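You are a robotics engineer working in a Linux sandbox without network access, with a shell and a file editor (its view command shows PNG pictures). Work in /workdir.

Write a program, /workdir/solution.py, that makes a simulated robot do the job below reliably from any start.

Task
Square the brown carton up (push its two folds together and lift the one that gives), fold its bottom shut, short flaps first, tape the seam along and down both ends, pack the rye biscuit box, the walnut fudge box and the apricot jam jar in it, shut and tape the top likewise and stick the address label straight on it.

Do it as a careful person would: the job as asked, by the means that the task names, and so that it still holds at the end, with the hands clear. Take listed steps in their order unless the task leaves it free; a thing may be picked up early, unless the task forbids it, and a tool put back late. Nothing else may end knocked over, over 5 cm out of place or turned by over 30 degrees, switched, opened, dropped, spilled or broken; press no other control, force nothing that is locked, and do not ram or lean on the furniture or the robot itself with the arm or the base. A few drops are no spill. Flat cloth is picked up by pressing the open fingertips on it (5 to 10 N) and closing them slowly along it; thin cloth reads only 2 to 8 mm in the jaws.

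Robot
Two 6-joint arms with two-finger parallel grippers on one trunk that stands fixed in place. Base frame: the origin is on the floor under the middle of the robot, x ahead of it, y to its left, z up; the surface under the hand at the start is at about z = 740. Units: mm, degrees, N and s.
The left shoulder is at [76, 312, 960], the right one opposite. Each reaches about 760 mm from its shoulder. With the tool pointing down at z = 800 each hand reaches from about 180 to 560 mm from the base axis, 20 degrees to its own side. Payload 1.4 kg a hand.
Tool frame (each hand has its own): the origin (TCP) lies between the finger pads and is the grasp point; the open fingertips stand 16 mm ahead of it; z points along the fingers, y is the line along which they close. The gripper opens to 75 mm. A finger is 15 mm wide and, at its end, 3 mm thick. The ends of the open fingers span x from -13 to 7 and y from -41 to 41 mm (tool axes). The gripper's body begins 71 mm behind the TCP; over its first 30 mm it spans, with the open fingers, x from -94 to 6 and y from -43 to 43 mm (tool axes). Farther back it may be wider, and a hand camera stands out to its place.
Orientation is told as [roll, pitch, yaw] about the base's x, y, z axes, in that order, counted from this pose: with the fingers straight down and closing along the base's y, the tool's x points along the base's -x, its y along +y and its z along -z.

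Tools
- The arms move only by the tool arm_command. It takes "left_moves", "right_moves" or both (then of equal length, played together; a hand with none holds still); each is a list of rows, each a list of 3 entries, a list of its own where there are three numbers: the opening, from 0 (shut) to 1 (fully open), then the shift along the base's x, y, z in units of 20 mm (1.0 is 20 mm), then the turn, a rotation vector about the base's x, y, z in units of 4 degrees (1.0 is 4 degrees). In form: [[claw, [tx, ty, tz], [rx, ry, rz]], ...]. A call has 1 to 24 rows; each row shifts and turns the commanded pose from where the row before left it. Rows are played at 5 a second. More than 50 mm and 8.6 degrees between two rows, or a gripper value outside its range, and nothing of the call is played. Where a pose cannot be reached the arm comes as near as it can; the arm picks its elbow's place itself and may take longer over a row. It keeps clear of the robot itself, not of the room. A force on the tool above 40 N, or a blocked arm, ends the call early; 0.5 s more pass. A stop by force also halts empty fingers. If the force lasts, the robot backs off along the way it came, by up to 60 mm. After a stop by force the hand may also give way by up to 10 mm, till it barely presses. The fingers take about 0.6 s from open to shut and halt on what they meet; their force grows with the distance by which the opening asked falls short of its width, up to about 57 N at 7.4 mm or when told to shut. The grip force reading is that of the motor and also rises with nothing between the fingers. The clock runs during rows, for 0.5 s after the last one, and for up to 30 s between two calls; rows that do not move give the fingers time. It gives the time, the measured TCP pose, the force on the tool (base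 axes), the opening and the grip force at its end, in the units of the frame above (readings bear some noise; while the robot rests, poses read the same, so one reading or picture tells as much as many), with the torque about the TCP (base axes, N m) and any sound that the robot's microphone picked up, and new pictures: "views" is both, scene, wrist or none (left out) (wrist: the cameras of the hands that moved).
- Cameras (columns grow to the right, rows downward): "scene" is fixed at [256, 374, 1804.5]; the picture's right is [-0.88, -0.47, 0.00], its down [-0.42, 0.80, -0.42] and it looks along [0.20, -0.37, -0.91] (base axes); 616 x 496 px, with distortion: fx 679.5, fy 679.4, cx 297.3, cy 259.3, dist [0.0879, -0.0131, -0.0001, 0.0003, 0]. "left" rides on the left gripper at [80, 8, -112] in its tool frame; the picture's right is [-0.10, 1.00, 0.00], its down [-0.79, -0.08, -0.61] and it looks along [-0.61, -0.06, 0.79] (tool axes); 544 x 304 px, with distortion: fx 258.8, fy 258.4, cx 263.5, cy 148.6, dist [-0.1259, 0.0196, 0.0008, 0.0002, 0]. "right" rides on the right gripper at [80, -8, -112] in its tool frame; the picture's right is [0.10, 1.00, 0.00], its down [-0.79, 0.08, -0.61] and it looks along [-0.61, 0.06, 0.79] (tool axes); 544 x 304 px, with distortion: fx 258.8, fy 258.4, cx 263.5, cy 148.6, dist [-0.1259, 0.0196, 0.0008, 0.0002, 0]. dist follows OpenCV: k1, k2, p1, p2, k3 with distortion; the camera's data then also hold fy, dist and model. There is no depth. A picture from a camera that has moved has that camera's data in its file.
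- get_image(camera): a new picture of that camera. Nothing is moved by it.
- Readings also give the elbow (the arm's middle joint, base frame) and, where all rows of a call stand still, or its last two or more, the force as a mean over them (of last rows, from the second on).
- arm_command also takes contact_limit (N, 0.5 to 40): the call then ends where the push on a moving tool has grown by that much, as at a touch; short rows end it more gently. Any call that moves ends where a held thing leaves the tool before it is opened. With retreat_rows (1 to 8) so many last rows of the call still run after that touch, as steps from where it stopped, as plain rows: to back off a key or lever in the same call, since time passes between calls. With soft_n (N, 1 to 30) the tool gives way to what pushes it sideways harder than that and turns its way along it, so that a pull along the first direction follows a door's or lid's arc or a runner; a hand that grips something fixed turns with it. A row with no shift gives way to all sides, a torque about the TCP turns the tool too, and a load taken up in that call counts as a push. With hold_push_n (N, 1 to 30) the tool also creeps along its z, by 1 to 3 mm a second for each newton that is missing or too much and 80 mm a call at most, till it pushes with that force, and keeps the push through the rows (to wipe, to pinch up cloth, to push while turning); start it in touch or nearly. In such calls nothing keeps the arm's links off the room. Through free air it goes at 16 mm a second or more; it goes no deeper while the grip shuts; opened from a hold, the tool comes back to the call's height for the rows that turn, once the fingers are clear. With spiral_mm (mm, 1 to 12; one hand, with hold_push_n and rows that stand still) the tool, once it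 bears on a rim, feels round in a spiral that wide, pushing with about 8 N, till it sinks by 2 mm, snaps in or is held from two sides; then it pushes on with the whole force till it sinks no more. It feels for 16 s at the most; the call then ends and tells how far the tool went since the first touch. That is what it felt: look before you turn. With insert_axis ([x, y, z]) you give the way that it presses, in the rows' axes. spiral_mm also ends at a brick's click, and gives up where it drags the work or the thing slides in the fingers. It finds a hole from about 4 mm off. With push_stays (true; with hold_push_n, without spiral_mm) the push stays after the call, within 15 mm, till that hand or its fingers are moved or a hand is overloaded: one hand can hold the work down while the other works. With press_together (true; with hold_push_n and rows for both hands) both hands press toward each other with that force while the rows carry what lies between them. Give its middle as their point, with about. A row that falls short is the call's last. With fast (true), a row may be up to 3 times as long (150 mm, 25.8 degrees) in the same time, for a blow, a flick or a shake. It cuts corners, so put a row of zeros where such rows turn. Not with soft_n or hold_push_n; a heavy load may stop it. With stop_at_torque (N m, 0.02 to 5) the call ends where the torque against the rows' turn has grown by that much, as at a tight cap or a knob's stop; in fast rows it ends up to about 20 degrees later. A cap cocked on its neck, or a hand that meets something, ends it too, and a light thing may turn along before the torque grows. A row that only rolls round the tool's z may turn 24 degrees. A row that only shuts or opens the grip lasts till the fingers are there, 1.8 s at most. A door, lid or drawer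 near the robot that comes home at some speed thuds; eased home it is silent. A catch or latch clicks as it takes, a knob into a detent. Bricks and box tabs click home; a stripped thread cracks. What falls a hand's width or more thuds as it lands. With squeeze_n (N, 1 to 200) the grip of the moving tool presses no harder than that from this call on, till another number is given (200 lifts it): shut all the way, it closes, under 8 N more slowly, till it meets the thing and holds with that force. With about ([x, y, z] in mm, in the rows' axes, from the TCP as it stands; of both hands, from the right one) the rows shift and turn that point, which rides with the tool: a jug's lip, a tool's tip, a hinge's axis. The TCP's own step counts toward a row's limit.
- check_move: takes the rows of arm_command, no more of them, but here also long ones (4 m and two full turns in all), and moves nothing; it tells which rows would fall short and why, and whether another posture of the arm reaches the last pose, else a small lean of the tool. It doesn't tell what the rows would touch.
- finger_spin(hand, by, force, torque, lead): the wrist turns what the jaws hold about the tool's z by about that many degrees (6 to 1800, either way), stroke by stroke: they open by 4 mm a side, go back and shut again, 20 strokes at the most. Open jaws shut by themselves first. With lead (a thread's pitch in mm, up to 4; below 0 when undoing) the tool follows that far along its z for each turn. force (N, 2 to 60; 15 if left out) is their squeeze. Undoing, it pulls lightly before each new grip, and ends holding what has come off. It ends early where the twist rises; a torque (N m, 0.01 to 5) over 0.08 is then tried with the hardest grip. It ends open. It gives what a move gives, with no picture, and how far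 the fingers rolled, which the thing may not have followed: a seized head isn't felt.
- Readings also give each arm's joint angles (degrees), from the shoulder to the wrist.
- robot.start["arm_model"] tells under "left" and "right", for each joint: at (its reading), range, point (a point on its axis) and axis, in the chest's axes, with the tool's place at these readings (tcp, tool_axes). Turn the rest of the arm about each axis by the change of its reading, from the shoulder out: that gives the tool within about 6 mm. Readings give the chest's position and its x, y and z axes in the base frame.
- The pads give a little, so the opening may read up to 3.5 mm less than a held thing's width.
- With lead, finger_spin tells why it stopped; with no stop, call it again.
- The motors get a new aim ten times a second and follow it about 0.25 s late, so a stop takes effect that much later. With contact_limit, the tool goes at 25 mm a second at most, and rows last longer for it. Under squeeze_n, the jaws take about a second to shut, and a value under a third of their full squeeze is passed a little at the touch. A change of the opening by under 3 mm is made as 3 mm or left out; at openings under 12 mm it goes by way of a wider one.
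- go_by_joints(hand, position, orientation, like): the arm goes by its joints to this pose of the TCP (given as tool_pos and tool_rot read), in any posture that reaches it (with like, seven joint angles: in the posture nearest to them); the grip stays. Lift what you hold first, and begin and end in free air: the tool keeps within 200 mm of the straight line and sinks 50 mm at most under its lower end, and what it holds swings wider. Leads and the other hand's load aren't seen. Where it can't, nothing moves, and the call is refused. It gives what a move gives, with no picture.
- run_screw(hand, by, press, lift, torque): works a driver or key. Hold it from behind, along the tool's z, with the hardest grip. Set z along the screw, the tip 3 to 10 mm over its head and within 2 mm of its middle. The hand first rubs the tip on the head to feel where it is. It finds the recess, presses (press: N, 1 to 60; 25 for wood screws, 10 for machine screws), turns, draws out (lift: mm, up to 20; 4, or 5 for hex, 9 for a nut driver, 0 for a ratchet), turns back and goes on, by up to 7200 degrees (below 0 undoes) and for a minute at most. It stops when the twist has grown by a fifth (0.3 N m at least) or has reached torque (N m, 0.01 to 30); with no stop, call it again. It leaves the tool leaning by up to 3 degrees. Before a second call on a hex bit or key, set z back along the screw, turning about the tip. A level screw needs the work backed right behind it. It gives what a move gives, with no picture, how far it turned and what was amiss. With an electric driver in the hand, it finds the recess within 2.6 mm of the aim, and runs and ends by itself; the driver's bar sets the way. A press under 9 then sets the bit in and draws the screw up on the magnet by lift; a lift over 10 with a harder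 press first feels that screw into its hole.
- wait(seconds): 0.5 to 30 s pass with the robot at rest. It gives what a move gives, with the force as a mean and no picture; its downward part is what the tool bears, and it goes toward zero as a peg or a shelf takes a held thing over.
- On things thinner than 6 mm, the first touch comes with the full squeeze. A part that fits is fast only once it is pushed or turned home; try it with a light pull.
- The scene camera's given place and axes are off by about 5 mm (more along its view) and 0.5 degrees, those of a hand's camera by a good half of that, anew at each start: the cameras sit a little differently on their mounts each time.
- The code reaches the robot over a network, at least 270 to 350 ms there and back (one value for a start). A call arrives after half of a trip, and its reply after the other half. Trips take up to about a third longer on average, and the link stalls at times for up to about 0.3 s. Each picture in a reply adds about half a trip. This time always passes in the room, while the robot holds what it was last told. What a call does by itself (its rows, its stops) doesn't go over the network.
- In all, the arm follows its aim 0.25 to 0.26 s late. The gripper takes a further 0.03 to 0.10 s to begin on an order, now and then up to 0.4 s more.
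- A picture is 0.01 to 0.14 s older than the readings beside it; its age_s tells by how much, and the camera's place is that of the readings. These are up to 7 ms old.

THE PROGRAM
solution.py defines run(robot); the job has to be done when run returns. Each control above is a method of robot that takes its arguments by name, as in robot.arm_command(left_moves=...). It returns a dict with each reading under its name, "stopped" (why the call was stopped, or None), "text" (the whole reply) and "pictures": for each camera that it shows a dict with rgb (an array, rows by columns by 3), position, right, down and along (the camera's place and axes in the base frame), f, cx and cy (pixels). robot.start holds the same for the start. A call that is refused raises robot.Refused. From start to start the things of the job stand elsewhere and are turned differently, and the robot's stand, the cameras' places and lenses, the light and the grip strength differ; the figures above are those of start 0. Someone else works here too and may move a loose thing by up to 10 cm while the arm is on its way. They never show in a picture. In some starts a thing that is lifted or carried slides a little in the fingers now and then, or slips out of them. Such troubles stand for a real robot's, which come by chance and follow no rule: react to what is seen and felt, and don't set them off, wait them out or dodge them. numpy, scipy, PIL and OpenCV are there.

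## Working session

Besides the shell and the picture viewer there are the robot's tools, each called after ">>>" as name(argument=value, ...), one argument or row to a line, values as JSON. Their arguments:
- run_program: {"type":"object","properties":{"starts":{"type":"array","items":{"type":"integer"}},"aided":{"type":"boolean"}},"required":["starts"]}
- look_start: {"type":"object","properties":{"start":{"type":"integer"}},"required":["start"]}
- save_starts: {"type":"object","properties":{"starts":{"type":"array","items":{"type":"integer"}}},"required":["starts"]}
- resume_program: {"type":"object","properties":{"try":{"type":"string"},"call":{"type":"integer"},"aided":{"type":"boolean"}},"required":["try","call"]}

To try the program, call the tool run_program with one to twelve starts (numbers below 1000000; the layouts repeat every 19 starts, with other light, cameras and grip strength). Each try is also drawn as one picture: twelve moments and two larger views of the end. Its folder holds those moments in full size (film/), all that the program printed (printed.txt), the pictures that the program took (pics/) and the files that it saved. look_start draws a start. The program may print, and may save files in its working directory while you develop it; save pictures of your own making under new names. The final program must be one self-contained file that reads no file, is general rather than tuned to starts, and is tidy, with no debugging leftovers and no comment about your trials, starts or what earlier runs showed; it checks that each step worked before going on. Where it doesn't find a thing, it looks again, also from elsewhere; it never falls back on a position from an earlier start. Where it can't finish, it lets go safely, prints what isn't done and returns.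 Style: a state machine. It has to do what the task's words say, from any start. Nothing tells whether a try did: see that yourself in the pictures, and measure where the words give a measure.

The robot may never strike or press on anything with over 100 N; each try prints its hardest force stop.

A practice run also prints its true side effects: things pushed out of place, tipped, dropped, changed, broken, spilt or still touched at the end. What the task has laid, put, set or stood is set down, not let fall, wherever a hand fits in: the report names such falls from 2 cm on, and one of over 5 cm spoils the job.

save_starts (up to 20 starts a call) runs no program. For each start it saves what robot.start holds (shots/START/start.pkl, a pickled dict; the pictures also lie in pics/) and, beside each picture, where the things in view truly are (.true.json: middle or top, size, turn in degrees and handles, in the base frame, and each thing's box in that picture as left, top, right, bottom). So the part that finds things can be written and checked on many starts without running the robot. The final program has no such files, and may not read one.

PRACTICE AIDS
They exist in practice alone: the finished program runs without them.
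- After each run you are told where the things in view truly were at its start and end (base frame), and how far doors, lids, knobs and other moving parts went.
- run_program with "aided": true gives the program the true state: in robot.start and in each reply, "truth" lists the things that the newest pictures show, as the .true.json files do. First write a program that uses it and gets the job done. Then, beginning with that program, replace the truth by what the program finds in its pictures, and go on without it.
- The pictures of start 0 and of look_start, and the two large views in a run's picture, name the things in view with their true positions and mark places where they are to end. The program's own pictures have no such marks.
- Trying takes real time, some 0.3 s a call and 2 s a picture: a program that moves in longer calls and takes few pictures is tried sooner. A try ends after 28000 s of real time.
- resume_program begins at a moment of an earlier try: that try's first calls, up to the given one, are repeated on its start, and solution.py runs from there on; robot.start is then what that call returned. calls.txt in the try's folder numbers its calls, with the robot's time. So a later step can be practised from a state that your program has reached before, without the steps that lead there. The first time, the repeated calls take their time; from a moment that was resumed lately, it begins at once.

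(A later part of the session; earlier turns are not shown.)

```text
start 47: the program ran to its end; ended at 657 s after 263 calls; force stops 1, the hardest at 48 N; side effects: parcel left bottom is still touched; parcel right bottom is still touched; picture: runs/129_start47/film.png
truly, at the start (base frame, mm): brown carton middle [470.0, 184.0, 742.0], turned -83.0 degrees; rye biscuit box middle [464.0, 438.0, 760.0], turned -89.0 degrees; brown carton inside top [423.0, 178.0, 818.0], turned -83.0 degrees; walnut fudge box middle [321.0, 403.0, 758.0], turned 153.0 degrees; apricot jam jar middle [556.0, 411.0, 765.0], turned -73.0 degrees; address label middle [525.0, -125.0, 815.0], turned -99.0 degrees; brown carton back bottom flap middle [399.0, 24.0, 751.0], turned to 0.0 degrees (shut 90.0, open 0.0); brown carton front bottom flap middle [379.0, 172.0, 742.0], turned to 0.0 degrees (shut 90.0, open 0.0); brown carton back wall middle [489.0, 36.0, 751.0], turned to 178.0 degrees (shut 90.0, open 0.0); brown carton left bottom flap middle [380.0, 198.0, 748.0], turned to 0.0 degrees (shut 90.0, open 0.0); brown carton left wall middle [467.0, 209.0, 748.0], turned to 2.0 degrees (shut 90.0, open 0.0); label feeder middle [556.0, -129.0, 777.0], turned -99.0 degrees; brown carton back top flap middle [580.0, 47.0, 751.0], turned to 0.0 degrees (shut 90.0, open 0.0); brown carton front top flap middle [561.0, 196.0, 742.0], turned to 0.0 degrees (shut 90.0, open 0.0); brown carton left top flap middle [554.0, 220.0, 748.0], turned to 0.0 degrees (shut 90.0, open 0.0); red tape gun middle [462.0, -321.0, 769.0], turned 9.0 degrees
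truly, at the end (base frame, mm): brown carton middle [378.0, -59.0, 869.0], turned -34.0 degrees; rye biscuit box middle [464.0, 438.0, 760.0], turned -89.0 degrees; brown carton inside top [421.0, 4.0, 916.0], turned -34.0 degrees; walnut fudge box middle [321.0, 403.0, 758.0], turned 153.0 degrees; apricot jam jar middle [556.0, 411.0, 765.0], turned -73.0 degrees; address label middle [535.0, -133.0, 815.0], turned -97.0 degrees; brown carton front bottom flap middle [374.0, -65.0, 960.0], turned to -11.1 degrees (shut 90.0, open 0.0); brown carton right bottom flap middle [472.0, -32.0, 913.0], turned to 97.5 degrees (shut 90.0, open 0.0); brown carton left bottom flap middle [367.0, 42.0, 912.0], turned to 98.7 degrees (shut 90.0, open 0.0); brown carton back bottom flap middle [464.0, 72.0, 960.0], turned to -4.4 degrees (shut 90.0, open 0.0); brown carton right wall middle [504.0, -52.0, 869.0], turned to 91.1 degrees (shut 90.0, open 0.0); brown carton back wall middle [462.0, 69.0, 869.0], turned to 88.9 degrees (shut 90.0, open 0.0); brown carton left wall middle [336.0, 63.0, 869.0], turned to 91.1 degrees (shut 90.0, open 0.0); brown carton front top flap middle [379.0, -58.0, 778.0], turned to 2.3 degrees (shut 90.0, open 0.0); brown carton left top flap middle [337.0, 62.0, 782.0], turned to 1.1 degrees (shut 90.0, open 0.0); brown carton back top flap middle [462.0, 69.0, 778.0], turned to 0.8 degrees (shut 90.0, open 0.0)
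truly, parts that move: brown carton back bottom flap turns from 90 (shut) to 0 (open) degrees: 0 at the start, -33.3 to 12.9 on the way, -4.4 at the end; brown carton front bottom flap turns from 90 (shut) to 0 (open) degrees: 0 at the start, -25.6 to 1.3 on the way, -11.1 at the end; brown carton back wall turns from 90 (shut) to 0 (open) degrees: 178 at the start, 45 to 178 on the way, 88.9 at the end; brown carton left bottom flap turns from 90 (shut) to 0 (open) degrees: 0 at the start, 0 to 109.3 on the way, 98.7 at the end; brown carton left wall turns from 90 (shut) to 0 (open) degrees: 2 at the start, 2 to 135 on the way, 91.1 at the end; brown carton back top flap turns from 90 (shut) to 0 (open) degrees: 0 at the start, -0.2 to 1.3 on the way, 0.8 at the end; brown carton front top flap turns from 90 (shut) to 0 (open) degrees: 0 at the start, -0.1 to 5.4 on the way, 2.3 at the end; brown carton left top flap turns from 90 (shut) to 0 (open) degrees: 0 at the start, 0 to 7.2 on the way, 1.1 at the end
e_room; 46 square; 74 overbend; 86 stand_up;    [92] ['stopped in row 6 (right hand): the held thing left the tool; the commanded pose is now the']
stand_up: stopped in row 6 (right hand): the held thing left the tool; the commanded pose is now the measured one
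  TROUBLE 92 
93 recover; 96 find_carton; 102 stand_up;    [106] ['right hand out of reach, approached as far as the arm can: row 12 (row 12: the arm would m']
   [107] ['right hand out of reach, approached as far as the arm can: row 1 (row 1: the arm would mee']
   [108] ['right hand out of reach, approached as far as the arm can: row 1 (row 1: the arm would mee']
   [109] ['right hand out of reach, approached as far as the arm can: row 1 (row 1: the arm would mee']
   [110] ['right hand out of reach, approached as far as the arm can: row 1 (row 1: the arm would mee']
stand_up: the flap is not in the fingers
  TROUBLE 110 
111 recover;    [112] ['left hand out of reach, approached as far as the arm can: row 1 (row 1: the arm would meet']
117 find_carton; 124 stand_up;    [129] ['right hand out of reach, approached as far as the arm can: row 1 (row 1: the arm would mee']
   [133] ['right hand out of reach, approached as far as the arm can: row 23 (row 23: the arm would m']
   [135] ['right hand out of reach, approached as far as the arm can: row 2 (row 2: the arm would mee']
135 place_carton; 148 place_carton; 153 turn_gun;    [154] ['stopped in row 13 (right hand): the force on the tool passed its limit at 48 N (the readin']
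turn_gun: stopped in row 13 (right hand): the force on the tool passed its limit at 48 N (the readings are from after the stop); the commanded pose is now the measured one
  TROUBLE 154  ## box(24,13,2,-4,0,1,0,1)
155 recover; 161 turn_gun; 175 spread; 180 fold_short; 204 fold_long;  [207] look bottom NO true(403,5,145,2,98,97,-3,-11) err(22,12,3,-8,-3,-2,2,-1) s59/208 l0/115 s94/207 s90/203 l0/122
fold_long: the carton is not to be seen
  TROUBLE 207  ## box(12,-22,-3,2,98,97,-3,-11)
208 recover; 214 place_carton; 226 place_carton; 231 spread; 235 fold_short; 259 fold_long;  [262] look bottom NO true(419,5,146,1,99,98,-4,-11) err(14,-1,-1,-2,-4,-2,0,0) s119/257 l1/168 s116/257 s116/256 l0/168
fold_long: the carton is not to be seen
  TROUBLE 262  ## box(12,-7,1,1,99,98,-4,-11)
todo ['fold and tape the bottom', 'pack the rye biscuit box', 'pack the walnut fudge box', 'pack the apricot jam jar', 'fold and tape the top', 'put the tape gun back', 'stick the label on'] 386s cpu 51

start 50: the program ran to its end; ended at 460 s after 171 calls; force stops 0; side effects: parcel back bottom is still touched; picture: runs/129_start50/film.png
truly, at the start (base frame, mm): brown carton middle [476.0, 146.0, 742.0], turned -64.0 degrees; rye biscuit box middle [523.0, 358.0, 760.0], turned -103.0 degrees; brown carton inside top [433.0, 125.0, 818.0], turned -64.0 degrees; walnut fudge box middle [378.0, 365.0, 758.0], turned -123.0 degrees; apricot jam jar middle [616.0, 320.0, 765.0], turned -95.0 degrees; address label middle [549.0, -178.0, 815.0], turned -116.0 degrees; brown carton back bottom flap middle [460.0, -29.0, 751.0], turned to 0.0 degrees (shut 90.0, open 0.0); brown carton front bottom flap middle [394.0, 106.0, 742.0], turned to 0.0 degrees (shut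 90.0, open 0.0); brown carton right bottom flap middle [474.0, -50.0, 744.0], turned to -0.0 degrees (shut 90.0, open 0.0); brown carton left bottom flap middle [386.0, 130.0, 748.0], turned to 0.0 degrees (shut 90.0, open 0.0); brown carton back wall middle [542.0, 11.0, 751.0], turned to 178.0 degrees (shut 90.0, open 0.0); brown carton left wall middle [464.0, 169.0, 748.0], turned to 2.0 degrees (shut 90.0, open 0.0); brown carton right wall middle [553.0, -11.0, 744.0], turned to 2.0 degrees (shut 90.0, open 0.0); label feeder middle [577.0, -191.0, 777.0], turned -116.0 degrees; brown carton left top flap middle [543.0, 207.0, 748.0], turned to 0.0 degrees (shut 90.0, open 0.0); brown carton front top flap middle [558.0, 186.0, 742.0], turned to 0.0 degrees (shut 90.0, open 0.0)
truly, at the end (base frame, mm): brown carton middle [499.0, -4.0, 745.0], turned -70.0 degrees; rye biscuit box middle [523.0, 358.0, 760.0], turned -103.0 degrees; brown carton inside top [460.0, -19.0, 825.0], turned -70.0 degrees; walnut fudge box middle [378.0, 365.0, 758.0], turned -123.0 degrees; apricot jam jar middle [616.0, 320.0, 765.0], turned -95.0 degrees; address label middle [549.0, -178.0, 815.0], turned -116.0 degrees; brown carton back bottom flap middle [435.0, -56.0, 915.0], turned to -18.7 degrees (shut 90.0, open 0.0); brown carton back wall middle [518.0, -25.0, 897.0], turned to 100.1 degrees (shut 90.0, open 0.0); brown carton right bottom flap middle [462.0, -141.0, 826.0], turned to 0.0 degrees (shut 90.0, open 0.0); brown carton left bottom flap middle [391.0, 50.0, 827.0], turned to 0.0 degrees (shut 90.0, open 0.0); brown carton front bottom flap middle [414.0, -36.0, 752.0], turned to 0.8 degrees (shut 90.0, open 0.0); brown carton right wall middle [544.0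, -110.0, 821.0], turned to 79.9 degrees (shut 90.0, open 0.0); brown carton left wall middle [473.0, 81.0, 821.0], turned to 79.9 degrees (shut 90.0, open 0.0); brown carton back top flap middle [603.0, 7.0, 891.0], turned to 0.0 degrees (shut 90.0, open 0.0); brown carton left top flap middle [555.0, 110.0, 816.0], turned to 1.3 degrees (shut 90.0, open 0.0); brown carton right top flap middle [626.0, -80.0, 815.0], turned to -0.0 degrees (shut 90.0, open 0.0)
truly, parts that move: brown carton back bottom flap turns from 90 (shut) to 0 (open) degrees: 0 at the start, -23.5 to 0 on the way, -18.7 at the end; brown carton front bottom flap turns from 90 (shut) to 0 (open) degrees: 0 at the start, 0 to 0.9 on the way, 0.8 at the end; brown carton right bottom flap turns from 90 (shut) to 0 (open) degrees: -0 at the start, -0 to -0 on the way, 0 at the end; brown carton left bottom flap turns from 90 (shut) to 0 (open) degrees: 0 at the start, 0 to 0 on the way, 0 at the end; brown carton back wall turns from 90 (shut) to 0 (open) degrees: 178 at the start, 45 to 178 on the way, 100.1 at the end; brown carton left wall turns from 90 (shut) to 0 (open) degrees: 2 at the start, 2 to 135 on the way, 79.9 at the end; brown carton right wall turns from 90 (shut) to 0 (open) degrees: 2 at the start, 2 to 135 on the way, 79.9 at the end; brown carton left top flap turns from 90 (shut) to 0 (open) degrees: 0 at the start, 0 to 3.6 on the way, 1.3 at the end
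 survey fl(-11,1) ry(-12,-1) wa(-11,-1) ap(-13,1) fe(-7,3) gu(-4,4)
37 make_room; 47 make_room; 47 square; 76 overbend; 88 stand_up;    [94] ['stopped in row 10 (right hand): the held thing left the tool; the commanded pose is now th']
stand_up: stopped in row 10 (right hand): the held thing left the tool; the commanded pose is now the measured one
  TROUBLE 94 
95 recover; 98 find_carton;  [104] look lying c NO true(458,38,-94,90,-11) err(-7,95,0,-29,1) s74/144 l14/166 r32/119 s73/144 s73/144 l14/166
104 stand_up;    [108] ['right hand out of reach, approached as far as the arm can: row 12 (row 12: the arm would m']
   [110] ['stopped in row 6 (right hand): the held thing left the tool; the commanded pose is now the']
stand_up: stopped in row 6 (right hand): the held thing left the tool; the commanded pose is now the measured one
  TROUBLE 110 
111 recover; 117 find_carton; 124 stand_up;    [130] ['stopped in row 8 (right hand): the held thing left the tool; the commanded pose is now the']
stand_up: stopped in row 8 (right hand): the held thing left the tool; the commanded pose is now the measured one
  TROUBLE 130 
131 recover; 137 find_carton;  [144] look lying c NO true(463,39,-95,87,-11) err(30,141,-1,-80,14) s66/201 l1/104 r15/119 s65/199 s66/201 l1/105
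144 stand_up;    [148] ['right hand out of reach, approached as far as the arm can: row 13 (row 13: the arm would m']
   [150] ['stopped in row 10 (right hand): the held thing left the tool; the commanded pose is now th']
stand_up: stopped in row 10 (right hand): the held thing left the tool; the commanded pose is now the measured one
  TROUBLE 150 
151 recover; 157 find_carton;  [164] look lying c ok true(495,-13,-68,84,-9) err(-20,42,1,-14,10) s109/237 l6/122 r70/184
164 stand_up;    [170] ['stopped in row 10 (right hand): the held thing left the tool; the commanded pose is now th']
stand_up: stopped in row 10 (right hand): the held thing left the tool; the commanded pose is now the measured one
  TROUBLE 170 
todo ['square the carton up', 'fold and tape the bottom', 'pack the rye biscuit box', 'pack the walnut fudge box', 'pack the apricot jam jar', 'fold and tape the top', 'put the tape gun back', 'stick the label on'] 306s cpu 53
```

```bash
cd /workdir; ls; wc -l src/*; cat src/a_arms.py
```

```text
dev
pics
runs
shots
solution.py
src
st
start0
v
   464 src/a_arms.py
   516 src/b_eyes.py
   293 src/c_poses.py
  1035 src/d_job.py
  2308 total
"""Square a carton up, shut and tape it, pack it and label it, with two arms.

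Lengths are in mm, angles in degrees, forces in N. The parts, in order: geometry,
the arms, the cameras, what is known of the room, and the job as a state machine.
"""
from collections import Counter, namedtuple
from contextlib import suppress
from itertools import product

import cv2
import numpy as np
from scipy.ndimage import gaussian_filter1d
from scipy.sparse.csgraph import dijkstra
from scipy.spatial.transform import Rotation


class Trouble(Exception):
    """A step did not work."""


class Blocked(Trouble):
    """An arm met something."""


# ---------------------------------------------------------------- geometry

X, Y, Z = np.eye(3)
DOWN = np.diag([-1., 1., -1.])
TABLE = 740.

# aim: where the tool is to be once the joints have given way, if that is not p.
Pose = namedtuple('Pose', 'p R grip aim', defaults=(None, None, None))
Block = namedtuple('Block', 'mid axes half stuff')


def vec(*values):
    return np.array(values, float)


def norm(v):
    return np.linalg.norm(v, axis=-1)


def unit(v):
    return np.asarray(v, float) / norm(v)


def at_most(v, length):
    return v * min(1, length / max(norm(v), 1e-9))


def sin(angle):
    return np.sin(np.radians(angle))


def cos(angle):
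    return np.cos(np.radians(angle))


def atan2(y, x):
    return np.degrees(np.arctan2(y, x))


def wrap(angle, period=360):
    return (angle + period / 2) % period - period / 2


def ramp(x, zero, one):
    return np.clip((x - zero) / (one - zero), 0, 1)


def turn(rotvec):
    return cv2.Rodrigues(np.radians(rotvec).astype(float))[0]


def turn_of(R):
    return np.degrees(Rotation.from_matrix(R).as_rotvec())


def rot(axis, angle):
    return turn(unit(axis) * angle)


def heading(azimuth, dip=0):
    return vec(cos(azimuth) * cos(dip), sin(azimuth) * cos(dip), -sin(dip))


def frame(z, y=None, x=None):
    """Axes with the given z, and y or x as near to the given one as can be."""
    z = unit(z)
    if y is None:
        y = np.cross(z, x)
    y = unit(y - z * (y @ z))
    return np.column_stack([np.cross(y, z), y, z])


def block(mid, size, stuff='other', axes=np.eye(3)):
    return Block(np.asarray(mid, float), axes, np.asarray(size, float) / 2, stuff)


def drum(mid, radius, height, stuff):
    return [block(mid, (1.966 * radius, .526 * radius, height), stuff, rot(Z, t)) for t in range(0, 180, 30)]


def sheet(corner, u, v, thickness=3.5):
    normal = unit(np.cross(u, v))
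    axes = np.column_stack([unit(u), unit(v), normal])
    return block(corner + (u + v) / 2, (norm(u), norm(v), thickness), 'card', axes)


def moved(blocks, p, R):
    return [Block(p + R @ b.mid, R @ b.axes, b.half, b.stuff) for b in blocks]


def stacked(blocks):
    return [np.array([b[i] for b in blocks]) for i in range(3)]


def scatter(blocks):
    """Points all over the blocks' middle planes."""
    grid = np.array(list(product(np.linspace(-1, 1, 7), np.linspace(-1, 1, 5), [0])))
    return np.vstack([b.mid + (grid * b.half) @ b.axes.T for b in blocks])


def distances(points, blocks):
    """From each point to the nearest block; below zero inside it."""
    mid, axes, half = stacked(blocks)
    local = points @ axes.transpose(1, 0, 2).reshape(3, -1) - np.einsum('bi,bij->bj', mid, axes).ravel()
    out = np.abs(local.reshape(points.shape[:-1] + (-1, 3))) - half
    return (norm(np.maximum(out, 0)) + np.minimum(out.max(-1), 0)).min(-1)


# ---------------------------------------------------------------- the arms

HANDS = ('left', 'right')
SIDE = {'left': 1, 'right': -1}
OTHER = {'left': 'right', 'right': 'left'}
LIMITS = np.array([[-148, 173], [-88, 118], [2, 175], [-88, 88], [2, 178], [-118, 118]], float)
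STIFFNESS = vec(300, 280, 300, 15, 14, 11)  # N m per radian
UPPER_ARM, FOREARM, ELBOW_BEND = 264., np.hypot(245, 60), atan2(60, 245)
OPENING = 75.
FINGER_BALLS = 16
PLATFORM = block((-80, 0, 435), (450, 860, 870))
# The robot keeps its arms this far from its platform and mast.
BODY = [block((-63, 0, 440), (484, 860, 880)), block((-60, 0, 1300), (150, 150, 900))]


def solve(hand, p, R):
    """Joint angles for a pose, and by how many degrees they stay inside their limits."""
    side = SIDE[hand]
    wrist = p - 166.3 * R[:, 2] - 44 * R[:, 0] - (60, 300 * side, 960)
    swivel = atan2(wrist[1], wrist[0])
    local = rot(Z, -swivel) @ R
    yaw = atan2(local[1, 2], np.hypot(local[0, 2], local[2, 2]))
    pitch = atan2(-local[2, 2], local[0, 2])
    rest = (rot(Y, pitch) @ rot(Z, yaw)).T @ local
    out, up = norm(wrist[:2]) - 20 - 74 * cos(pitch), wrist[2] + 74 * sin(pitch)
    span = max(np.hypot(out, up), 20)
    shoulder, elbow = np.degrees(np.arccos(np.clip([
        (UPPER_ARM ** 2 + span ** 2 - FOREARM ** 2) / (2 * UPPER_ARM * span),
        (UPPER_ARM ** 2 + FOREARM ** 2 - span ** 2) / (2 * UPPER_ARM * FOREARM)], -1, 1)))
    lift = 90 - atan2(up, out) - shoulder
    fore = lift + 90 - elbow + ELBOW_BEND
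    roll = atan2(rest[2, 1], rest[1, 1])
    q = vec(-side * swivel, lift, 90 + fore - lift, pitch - fore, 90 + side * yaw, -side * roll)
    slack = min((q - LIMITS[:, 0]).min(), (LIMITS[:, 1] - q).min(), .6 * (UPPER_ARM + FOREARM - span))
    return q, slack


def slack(hand, pose):
    return solve(hand, pose.p, pose.R)[1]


def chain(hand, q):
    """For rows of joint angles: the TCP, the tool's axes, and a point and the axis of each joint."""
    side = SIDE[hand]
    q = np.atleast_2d(q) - (0, 0, 90, 0, 90, 0)
    links = (((0, 0, 0), -side * Z), ((20, 0, 0), Y), ((0, 0, 264), Y),
             ((245, 0, 60), Y), ((74, 0, 0), side * Z), ((0, 0, 0), -side * X))
    at, R, points, axes = vec(60, 300 * side, 960), np.tile(np.eye(3), (len(q), 1, 1)), [], []
    for angles, (step, axis) in zip(q.T, links):
        at = at + R @ vec(*step)
        points.append(at)
        axes.append(R @ axis)
        R = R @ Rotation.from_rotvec(np.radians(angles)[:, None] * axis).as_matrix()
    R = R @ rot(Y, 90)
    return at + R @ vec(44, 0, 166.3), R, np.stack(points, 1), np.stack(axes, 1)


def pose_of(hand, q):
    p, R = chain(hand, q)[:2]
    return Pose(p[0], R[0])


def offset_pose(hand, pose, offsets):
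    return pose_of(hand, solve(hand, pose.p, pose.R)[0] + offsets)


def within_limits(hand, pose):
    """The pose, tilted about its TCP as far as the wrist's limits call for."""
    for _ in range(4):
        q = solve(hand, pose.p, pose.R)[0]
        allowed = np.clip(q, LIMITS[:, 0] + 1.5, LIMITS[:, 1] - 1.5)
        if np.abs(allowed - q)[3:].max() > .3:
            pose = pose._replace(R=pose_of(hand, allowed).R)
    return pose


def pushing(hand, pose, *loads):
    """What to command so that the soft joints leave the tool at pose while it exerts loads (force, point)."""
    q = solve(hand, pose.p, pose.R)[0]
    points, axes = (part[0] for part in chain(hand, q)[2:])
    torque = sum((np.cross(at - points, force) * axes).sum(1) for force, at in loads) / 1000
    return pose_of(hand, q + np.degrees(torque / STIFFNESS))._replace(grip=pose.grip, aim=pose.p)


def tip_corner(R, along, grip=0):
    """The corner of the fingertips that leads along that direction, in tool axes."""
    local = R.T @ along
    return vec(7 if local[0] > 0 else -13, (3 + grip * OPENING / 2) * np.sign(local[1]), 16)


def balls(hand, q, grip, load=()):
    """Middles and radii of balls that cover the arm, for rows of joint angles."""
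    half = grip * OPENING / 2
    finger = ((-3, 2, 9, 9), (-6, 4, -6, 13), (-28, 4, -10, 11), (-8, 7, -28, 15), (-48, 6, -30, 14),
              (-10, 9, -54, 17), (-42, 9, -54, 17), (-76, 9, -54, 17))
    tool = [(x, s * (half + y), z, r) for x, y, z, r in finger for s in (1, -1)]
    tool += [(x, y, -80, 19) for x in (-78, -44, -10) for y in (-29, 0, 29)]
    tool += [(-80, 0, -106, 20), (-44, 0, -115, 35), (-44, 0, -150, 35)]
    tool += [(x, 8 * SIDE[hand], -112, r) for x, r in ((10, 11), (32, 11), (54, 11), (80, 21))]
    tool = np.array(tool + list(load), float)
    p, R, points, _ = chain(hand, q)
    middles, radii = [p[:, None] + tool[:, :3] @ R.transpose(0, 2, 1)], list(tool[:, 3])
    for a, b, count, radius in ((4, 3, 3, 37), (3, 2, 7, 36), (2, 1, 7, 38)):
        along = np.linspace(0, 1, count)[:, None]
        middles.append(points[:, a, None] + (points[:, b, None] - points[:, a, None]) * along)
        radii += [radius] * count
    return np.concatenate(middles, 1), np.array(radii)


def gaps(balls_a, balls_b):
    """For each row and each of the first balls, how far it is from the nearest of the second."""
    (a, radii_a), (b, radii_b) = balls_a, balls_b
    squares = (a ** 2).sum(-1)[..., None] + (b ** 2).sum(-1)[:, None] - 2 * a @ b.transpose(0, 2, 1)
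    return (np.sqrt(np.maximum(squares, 0)) - radii_b).min(-1) - radii_a


def room(steps, blocks, load=(), enough=25):
    """The least that the arms have to spare over steps of poses, to their limits, the blocks and each other.

    The load is the right hand's.
    """
    least, covers = enough, {}
    for hand in HANDS:
        rows = [i for i, step in enumerate(steps) if hand in step]
        if rows:
            q, spare = zip(*(solve(hand, *steps[i][hand][:2]) for i in rows))
            grip = max(steps[i][hand].grip or 0 for i in rows)
            middles, radii = balls(hand, np.array(q), grip, load if hand == 'right' else ())
            covers[hand] = (np.array(rows), middles, radii)
            least = min(least, 2 * min(spare), (distances(middles, blocks + BODY) - radii).min(),
                        (middles[..., 2] - radii)[:, FINGER_BALLS:].min() - TABLE)
    if len(covers) == 2:
        _, *both = np.intersect1d(covers['left'][0], covers['right'][0], return_indices=True)
        if len(both[0]):
            pair = [(middles[rows, FINGER_BALLS:], radii[FINGER_BALLS:])
                    for rows, (_, middles, radii) in zip(both, covers.values())]
            least = min(least, gaps(*pair).min())
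    return least


def arm_blocks(hand, pose, pad):
    """The arm as the cameras see it; the fingers and their base come first."""
    blocks = []
    for s in (1, -1):
        for z, back in ((8, -20), (-8, -38), (-24, -58), (-40, -80), (-60, -95)):
            thick = 3 + (24 - z) * .27
            mid = ((back + 7) / 2, s * (pose.grip * OPENING + thick) / 2, z)
            blocks.append(block(mid, vec(7 - back, thick, 18) + pad))
    blocks += [block((-44, 0, -82), vec(104, 96, 30) + pad), block((-44, 0, -150), vec(66, 66, 120) + pad),
               block((35, 8 * SIDE[hand], -112), vec(120, 24, 26) + pad)]
    blocks = moved(blocks, pose.p, pose.R)
    points = chain(hand, solve(hand, pose.p, pose.R)[0])[2][0]
    for a, b in zip(points[1:4], points[2:5]):
        axes = frame(b - a, y=np.cross(b - a, Z) + 1e-6)
        blocks.append(block((a + b) / 2, vec(80, 90, norm(b - a) + 50) + pad, axes=axes))
    return blocks


class Arms:
    """Both arms, in true poses: the joints' offsets are taken out of readings and commands."""

    def __init__(self, robot):
        self.robot = robot
        self.reply = robot.start
        self.offsets = {hand: np.zeros(6) for hand in HANDS}
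        self.trim = {hand: np.zeros(3) for hand in HANDS}
        self.load = {hand: () for hand in HANDS}
        self.sent = {hand: self.reading(hand) for hand in HANDS}
        self.heard = ''
        self.random = np.random.default_rng(0)

    def gap(self, hand):
        return self.reply[hand + '_finger_gap']

    def force(self, hand):
        return vec(*self.reply[hand + '_ft_force'])

    def reading(self, hand):
        R = Rotation.from_euler('xyz', self.reply[hand + '_tool_rot'], degrees=True).as_matrix() @ DOWN
        return Pose(vec(*self.reply[hand + '_tool_pos']), R, float(np.clip(self.gap(hand) / OPENING, 0, 1)))

    def pose(self, hand):
        reading = self.reading(hand)
        return offset_pose(hand, reading, self.offsets[hand])._replace(grip=reading.grip)

    def goal(self, hand):
        return offset_pose(hand, self.sent[hand], self.offsets[hand])._replace(grip=self.sent[hand].grip)

    def wait(self, seconds):
        self.reply = self.robot.wait(seconds=seconds)

    def play(self, tracks, **options):
        """Plays one pose a row for each hand; tells whether a touch that was asked for ended it."""
        count = max(map(len, tracks.values()))
        for first in range(0, count, 24):
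            moves, sent = {}, dict(self.sent)
            for hand, track in tracks.items():
                rows = moves[hand + '_moves'] = []
                for i in range(first, min(first + 24, count)):
                    pose = track[min(i, len(track) - 1)]
                    new = within_limits(hand, offset_pose(hand, pose, -self.offsets[hand]))._replace(grip=float(pose.grip))
                    shift, swing = at_most(new.p - sent[hand].p, 49), at_most(turn_of(new.R @ sent[hand].R.T), 8.5)
                    rows.append([new.grip, (shift / 20).tolist(), (swing / 4).tolist()])
                    sent[hand] = Pose(sent[hand].p + shift, turn(swing) @ sent[hand].R, new.grip)
            self.reply = self.robot.arm_command(**moves, **options)
            self.sent = sent
            text, stopped = self.reply['text'], self.reply['stopped']
            self.heard += ' '.join(line for line in text.split('\n') if 'heard' in line)
            for hand in tracks:
                if stopped or 'hand out of reach' in text:
                    self.sent[hand] = self.reading(hand)._replace(grip=sent[hand].grip)
            if stopped and 'contact_limit' in options:
                return True
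            if stopped:
                raise Blocked(str(stopped))
        return False

    def move(self, step=30, swing=7, rest=0, learn=0, **given):
        """Goes straight through the poses given for each hand, both in step.

        learn is the share of the last pose's miss that is added to the moves that follow.
        """
        ways = {hand: given.pop(hand) for hand in HANDS if hand in given}
        ways = {hand: way if isinstance(way, list) else [way] for hand, way in ways.items()}
        now = {hand: self.goal(hand) for hand in ways}
        tracks = {hand: [] for hand in ways}
        for k in range(max(map(len, ways.values()))):
            to = {}
            for hand, way in ways.items():
                p, R, grip, _ = way[min(k, len(way) - 1)]
                to[hand] = Pose(now[hand].p if p is None else p + self.trim[hand],
                                now[hand].R if R is None else R, now[hand].grip if grip is None else grip)
            turns = {hand: turn_of(to[hand].R @ now[hand].R.T) for hand in ways}
            need = max(max(norm(to[hand].p - now[hand].p) / step, norm(turns[hand]) / swing) for hand in ways)
            count = max(int(np.ceil(need - .01)), 1)
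            for hand in ways:
                for part in np.arange(1, count + 1) / count:
                    p = now[hand].p + (to[hand].p - now[hand].p) * part
                    tracks[hand].append(Pose(p, turn(turns[hand] * part) @ now[hand].R, to[hand].grip))
            now = to
        touched = self.play({hand: track + track[-1:] * rest for hand, track in tracks.items()}, **given)
        if learn and not touched:
            for hand, way in ways.items():
                self.correct(hand, way[-1], learn)
        return touched

    def together(self, steps, **options):
        return self.move(**{hand: [step[hand] for step in steps] for hand in steps[0]}, **options)

    def correct(self, hand, pose, share):
        if pose.p is not None:
            miss = (pose.p if pose.aim is None else pose.aim) - self.pose(hand).p
            self.trim[hand] = at_most(self.trim[hand] + share * miss, 16)

    def untrim(self, *hands):
        for hand in hands or HANDS:
            self.trim[hand] = np.zeros(3)

    def shift(self, hand, by, grip=None, **options):
        return self.move(**{hand: Pose(self.goal(hand).p - self.trim[hand] + by, None, grip)}, **options)

    def jaws(self, hand, grip, **options):
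        self.move(**{hand: Pose(None, None, grip)}, rest=2, **options)

    def clearance(self, hand, q, grip, blocks):
        """For rows of joint angles, how far each of the arm's balls is from the blocks and the other arm."""
        middles, radii = mine = balls(hand, q, grip, self.load[hand])
        other = self.pose(OTHER[hand])
        theirs = balls(OTHER[hand], solve(OTHER[hand], other.p, other.R)[0], other.grip, self.load[OTHER[hand]])
        things = np.minimum(distances(middles, blocks + BODY), middles[..., 2] - TABLE) - radii
        return np.minimum(things, gaps(mine, theirs))

    def route(self, hand, start, end, blocks):
        """Joint angles to pass through on a way that keeps clear of everything."""
        grip = max(start.grip, end.grip)
        ends = np.array([solve(hand, pose.p, pose.R)[0] for pose in (start, end)])
        at_ends = self.clearance(hand, ends, grip, blocks)
        weights = vec(6, 6, 5, 4, 3.5, 2)

        def free(q, margin):
            away = norm((q[:, None] - ends) * weights)[..., None]
            need = np.minimum((at_ends - 3 + .12 * away).min(1), margin)
            return (self.clearance(hand, q, grip, blocks) >= need).all(1)

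        def between(a, b):
            return np.linspace(a, b, int(norm((b - a) * weights) / 14) + 2)

        nodes = list(ends)
        for pose in (start, end):
            for by in (Z * 45, Z * 110, -pose.R[:, 2] * 45, -pose.R[:, 2] * 100):
                nodes.append(np.clip(solve(hand, pose.p + by, pose.R)[0], LIMITS[:, 0] + 3, LIMITS[:, 1] - 3))
        for margin, spread in ((22, 8), (20, 16), (14, 28), (8, 20), (2, 35)):
            line = ends[0] + (ends[1] - ends[0]) * self.random.uniform(-.1, 1.1, (90, 1))
            drawn = line + self.random.normal(size=(90, 6)) * spread + vec(0, -.6, 0, 0, 0, 0) * spread
            drawn = np.vstack([nodes[2:], np.clip(drawn, LIMITS[:, 0] + 3, LIMITS[:, 1] - 3)])
            graph = np.vstack([ends, drawn[free(drawn, margin)]])
            cost, tried = norm((graph[:, None] - graph) * weights) + 15, set()
            for _ in range(120):
                length, before = dijkstra(cost, indices=1, return_predecessors=True)
                if not np.isfinite(length[0]):
                    break
                way = [0]
                while way[-1] != 1:
                    way.append(before[way[-1]])
                for a, b in zip(way, way[1:]):
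                    if (a, b) not in tried and not free(between(graph[a], graph[b]), margin).all():
                        cost[a, b] = cost[b, a] = 0
                        break
                    tried.add((a, b))
                else:
                    return graph[way]
        raise Trouble(f'the {hand} arm finds no free way')

    def travel(self, hand, pose, blocks, step=35):
        """Goes to a pose through free air, round the blocks, and notes by how much it missed."""
        start = self.goal(hand)
        pose = within_limits(hand, pose)._replace(grip=start.grip if pose.grip is None else pose.grip)
        if slack(hand, pose) < 0:
            raise Trouble(f'the {hand} arm cannot reach its place')
        way = self.route(hand, start, pose, blocks)
        p, R = chain(hand, np.vstack([np.linspace(a, b, 100) for a, b in zip(way, way[1:])]))[:2]
        moves, swings = norm(np.diff(p, axis=0)), norm(turn_of(R[1:] @ R[:-1].transpose(0, 2, 1)))
        gone = np.cumsum(np.maximum(moves, 3 * swings))
        pace = np.minimum(1, .4 + np.minimum(gone, gone[-1] - gone) / 120)
        rows = np.cumsum(np.maximum(moves / step, swings / 7.5) / pace)
        picks = np.searchsorted(rows, np.linspace(0, rows[-1], int(rows[-1]) + 2)[1:-1])
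        track = [Pose(p[i], R[i], pose.grip) for i in (*picks, -1)]
        self.untrim(hand)
        self.play({hand: track})
        self.correct(hand, pose, .9)
```

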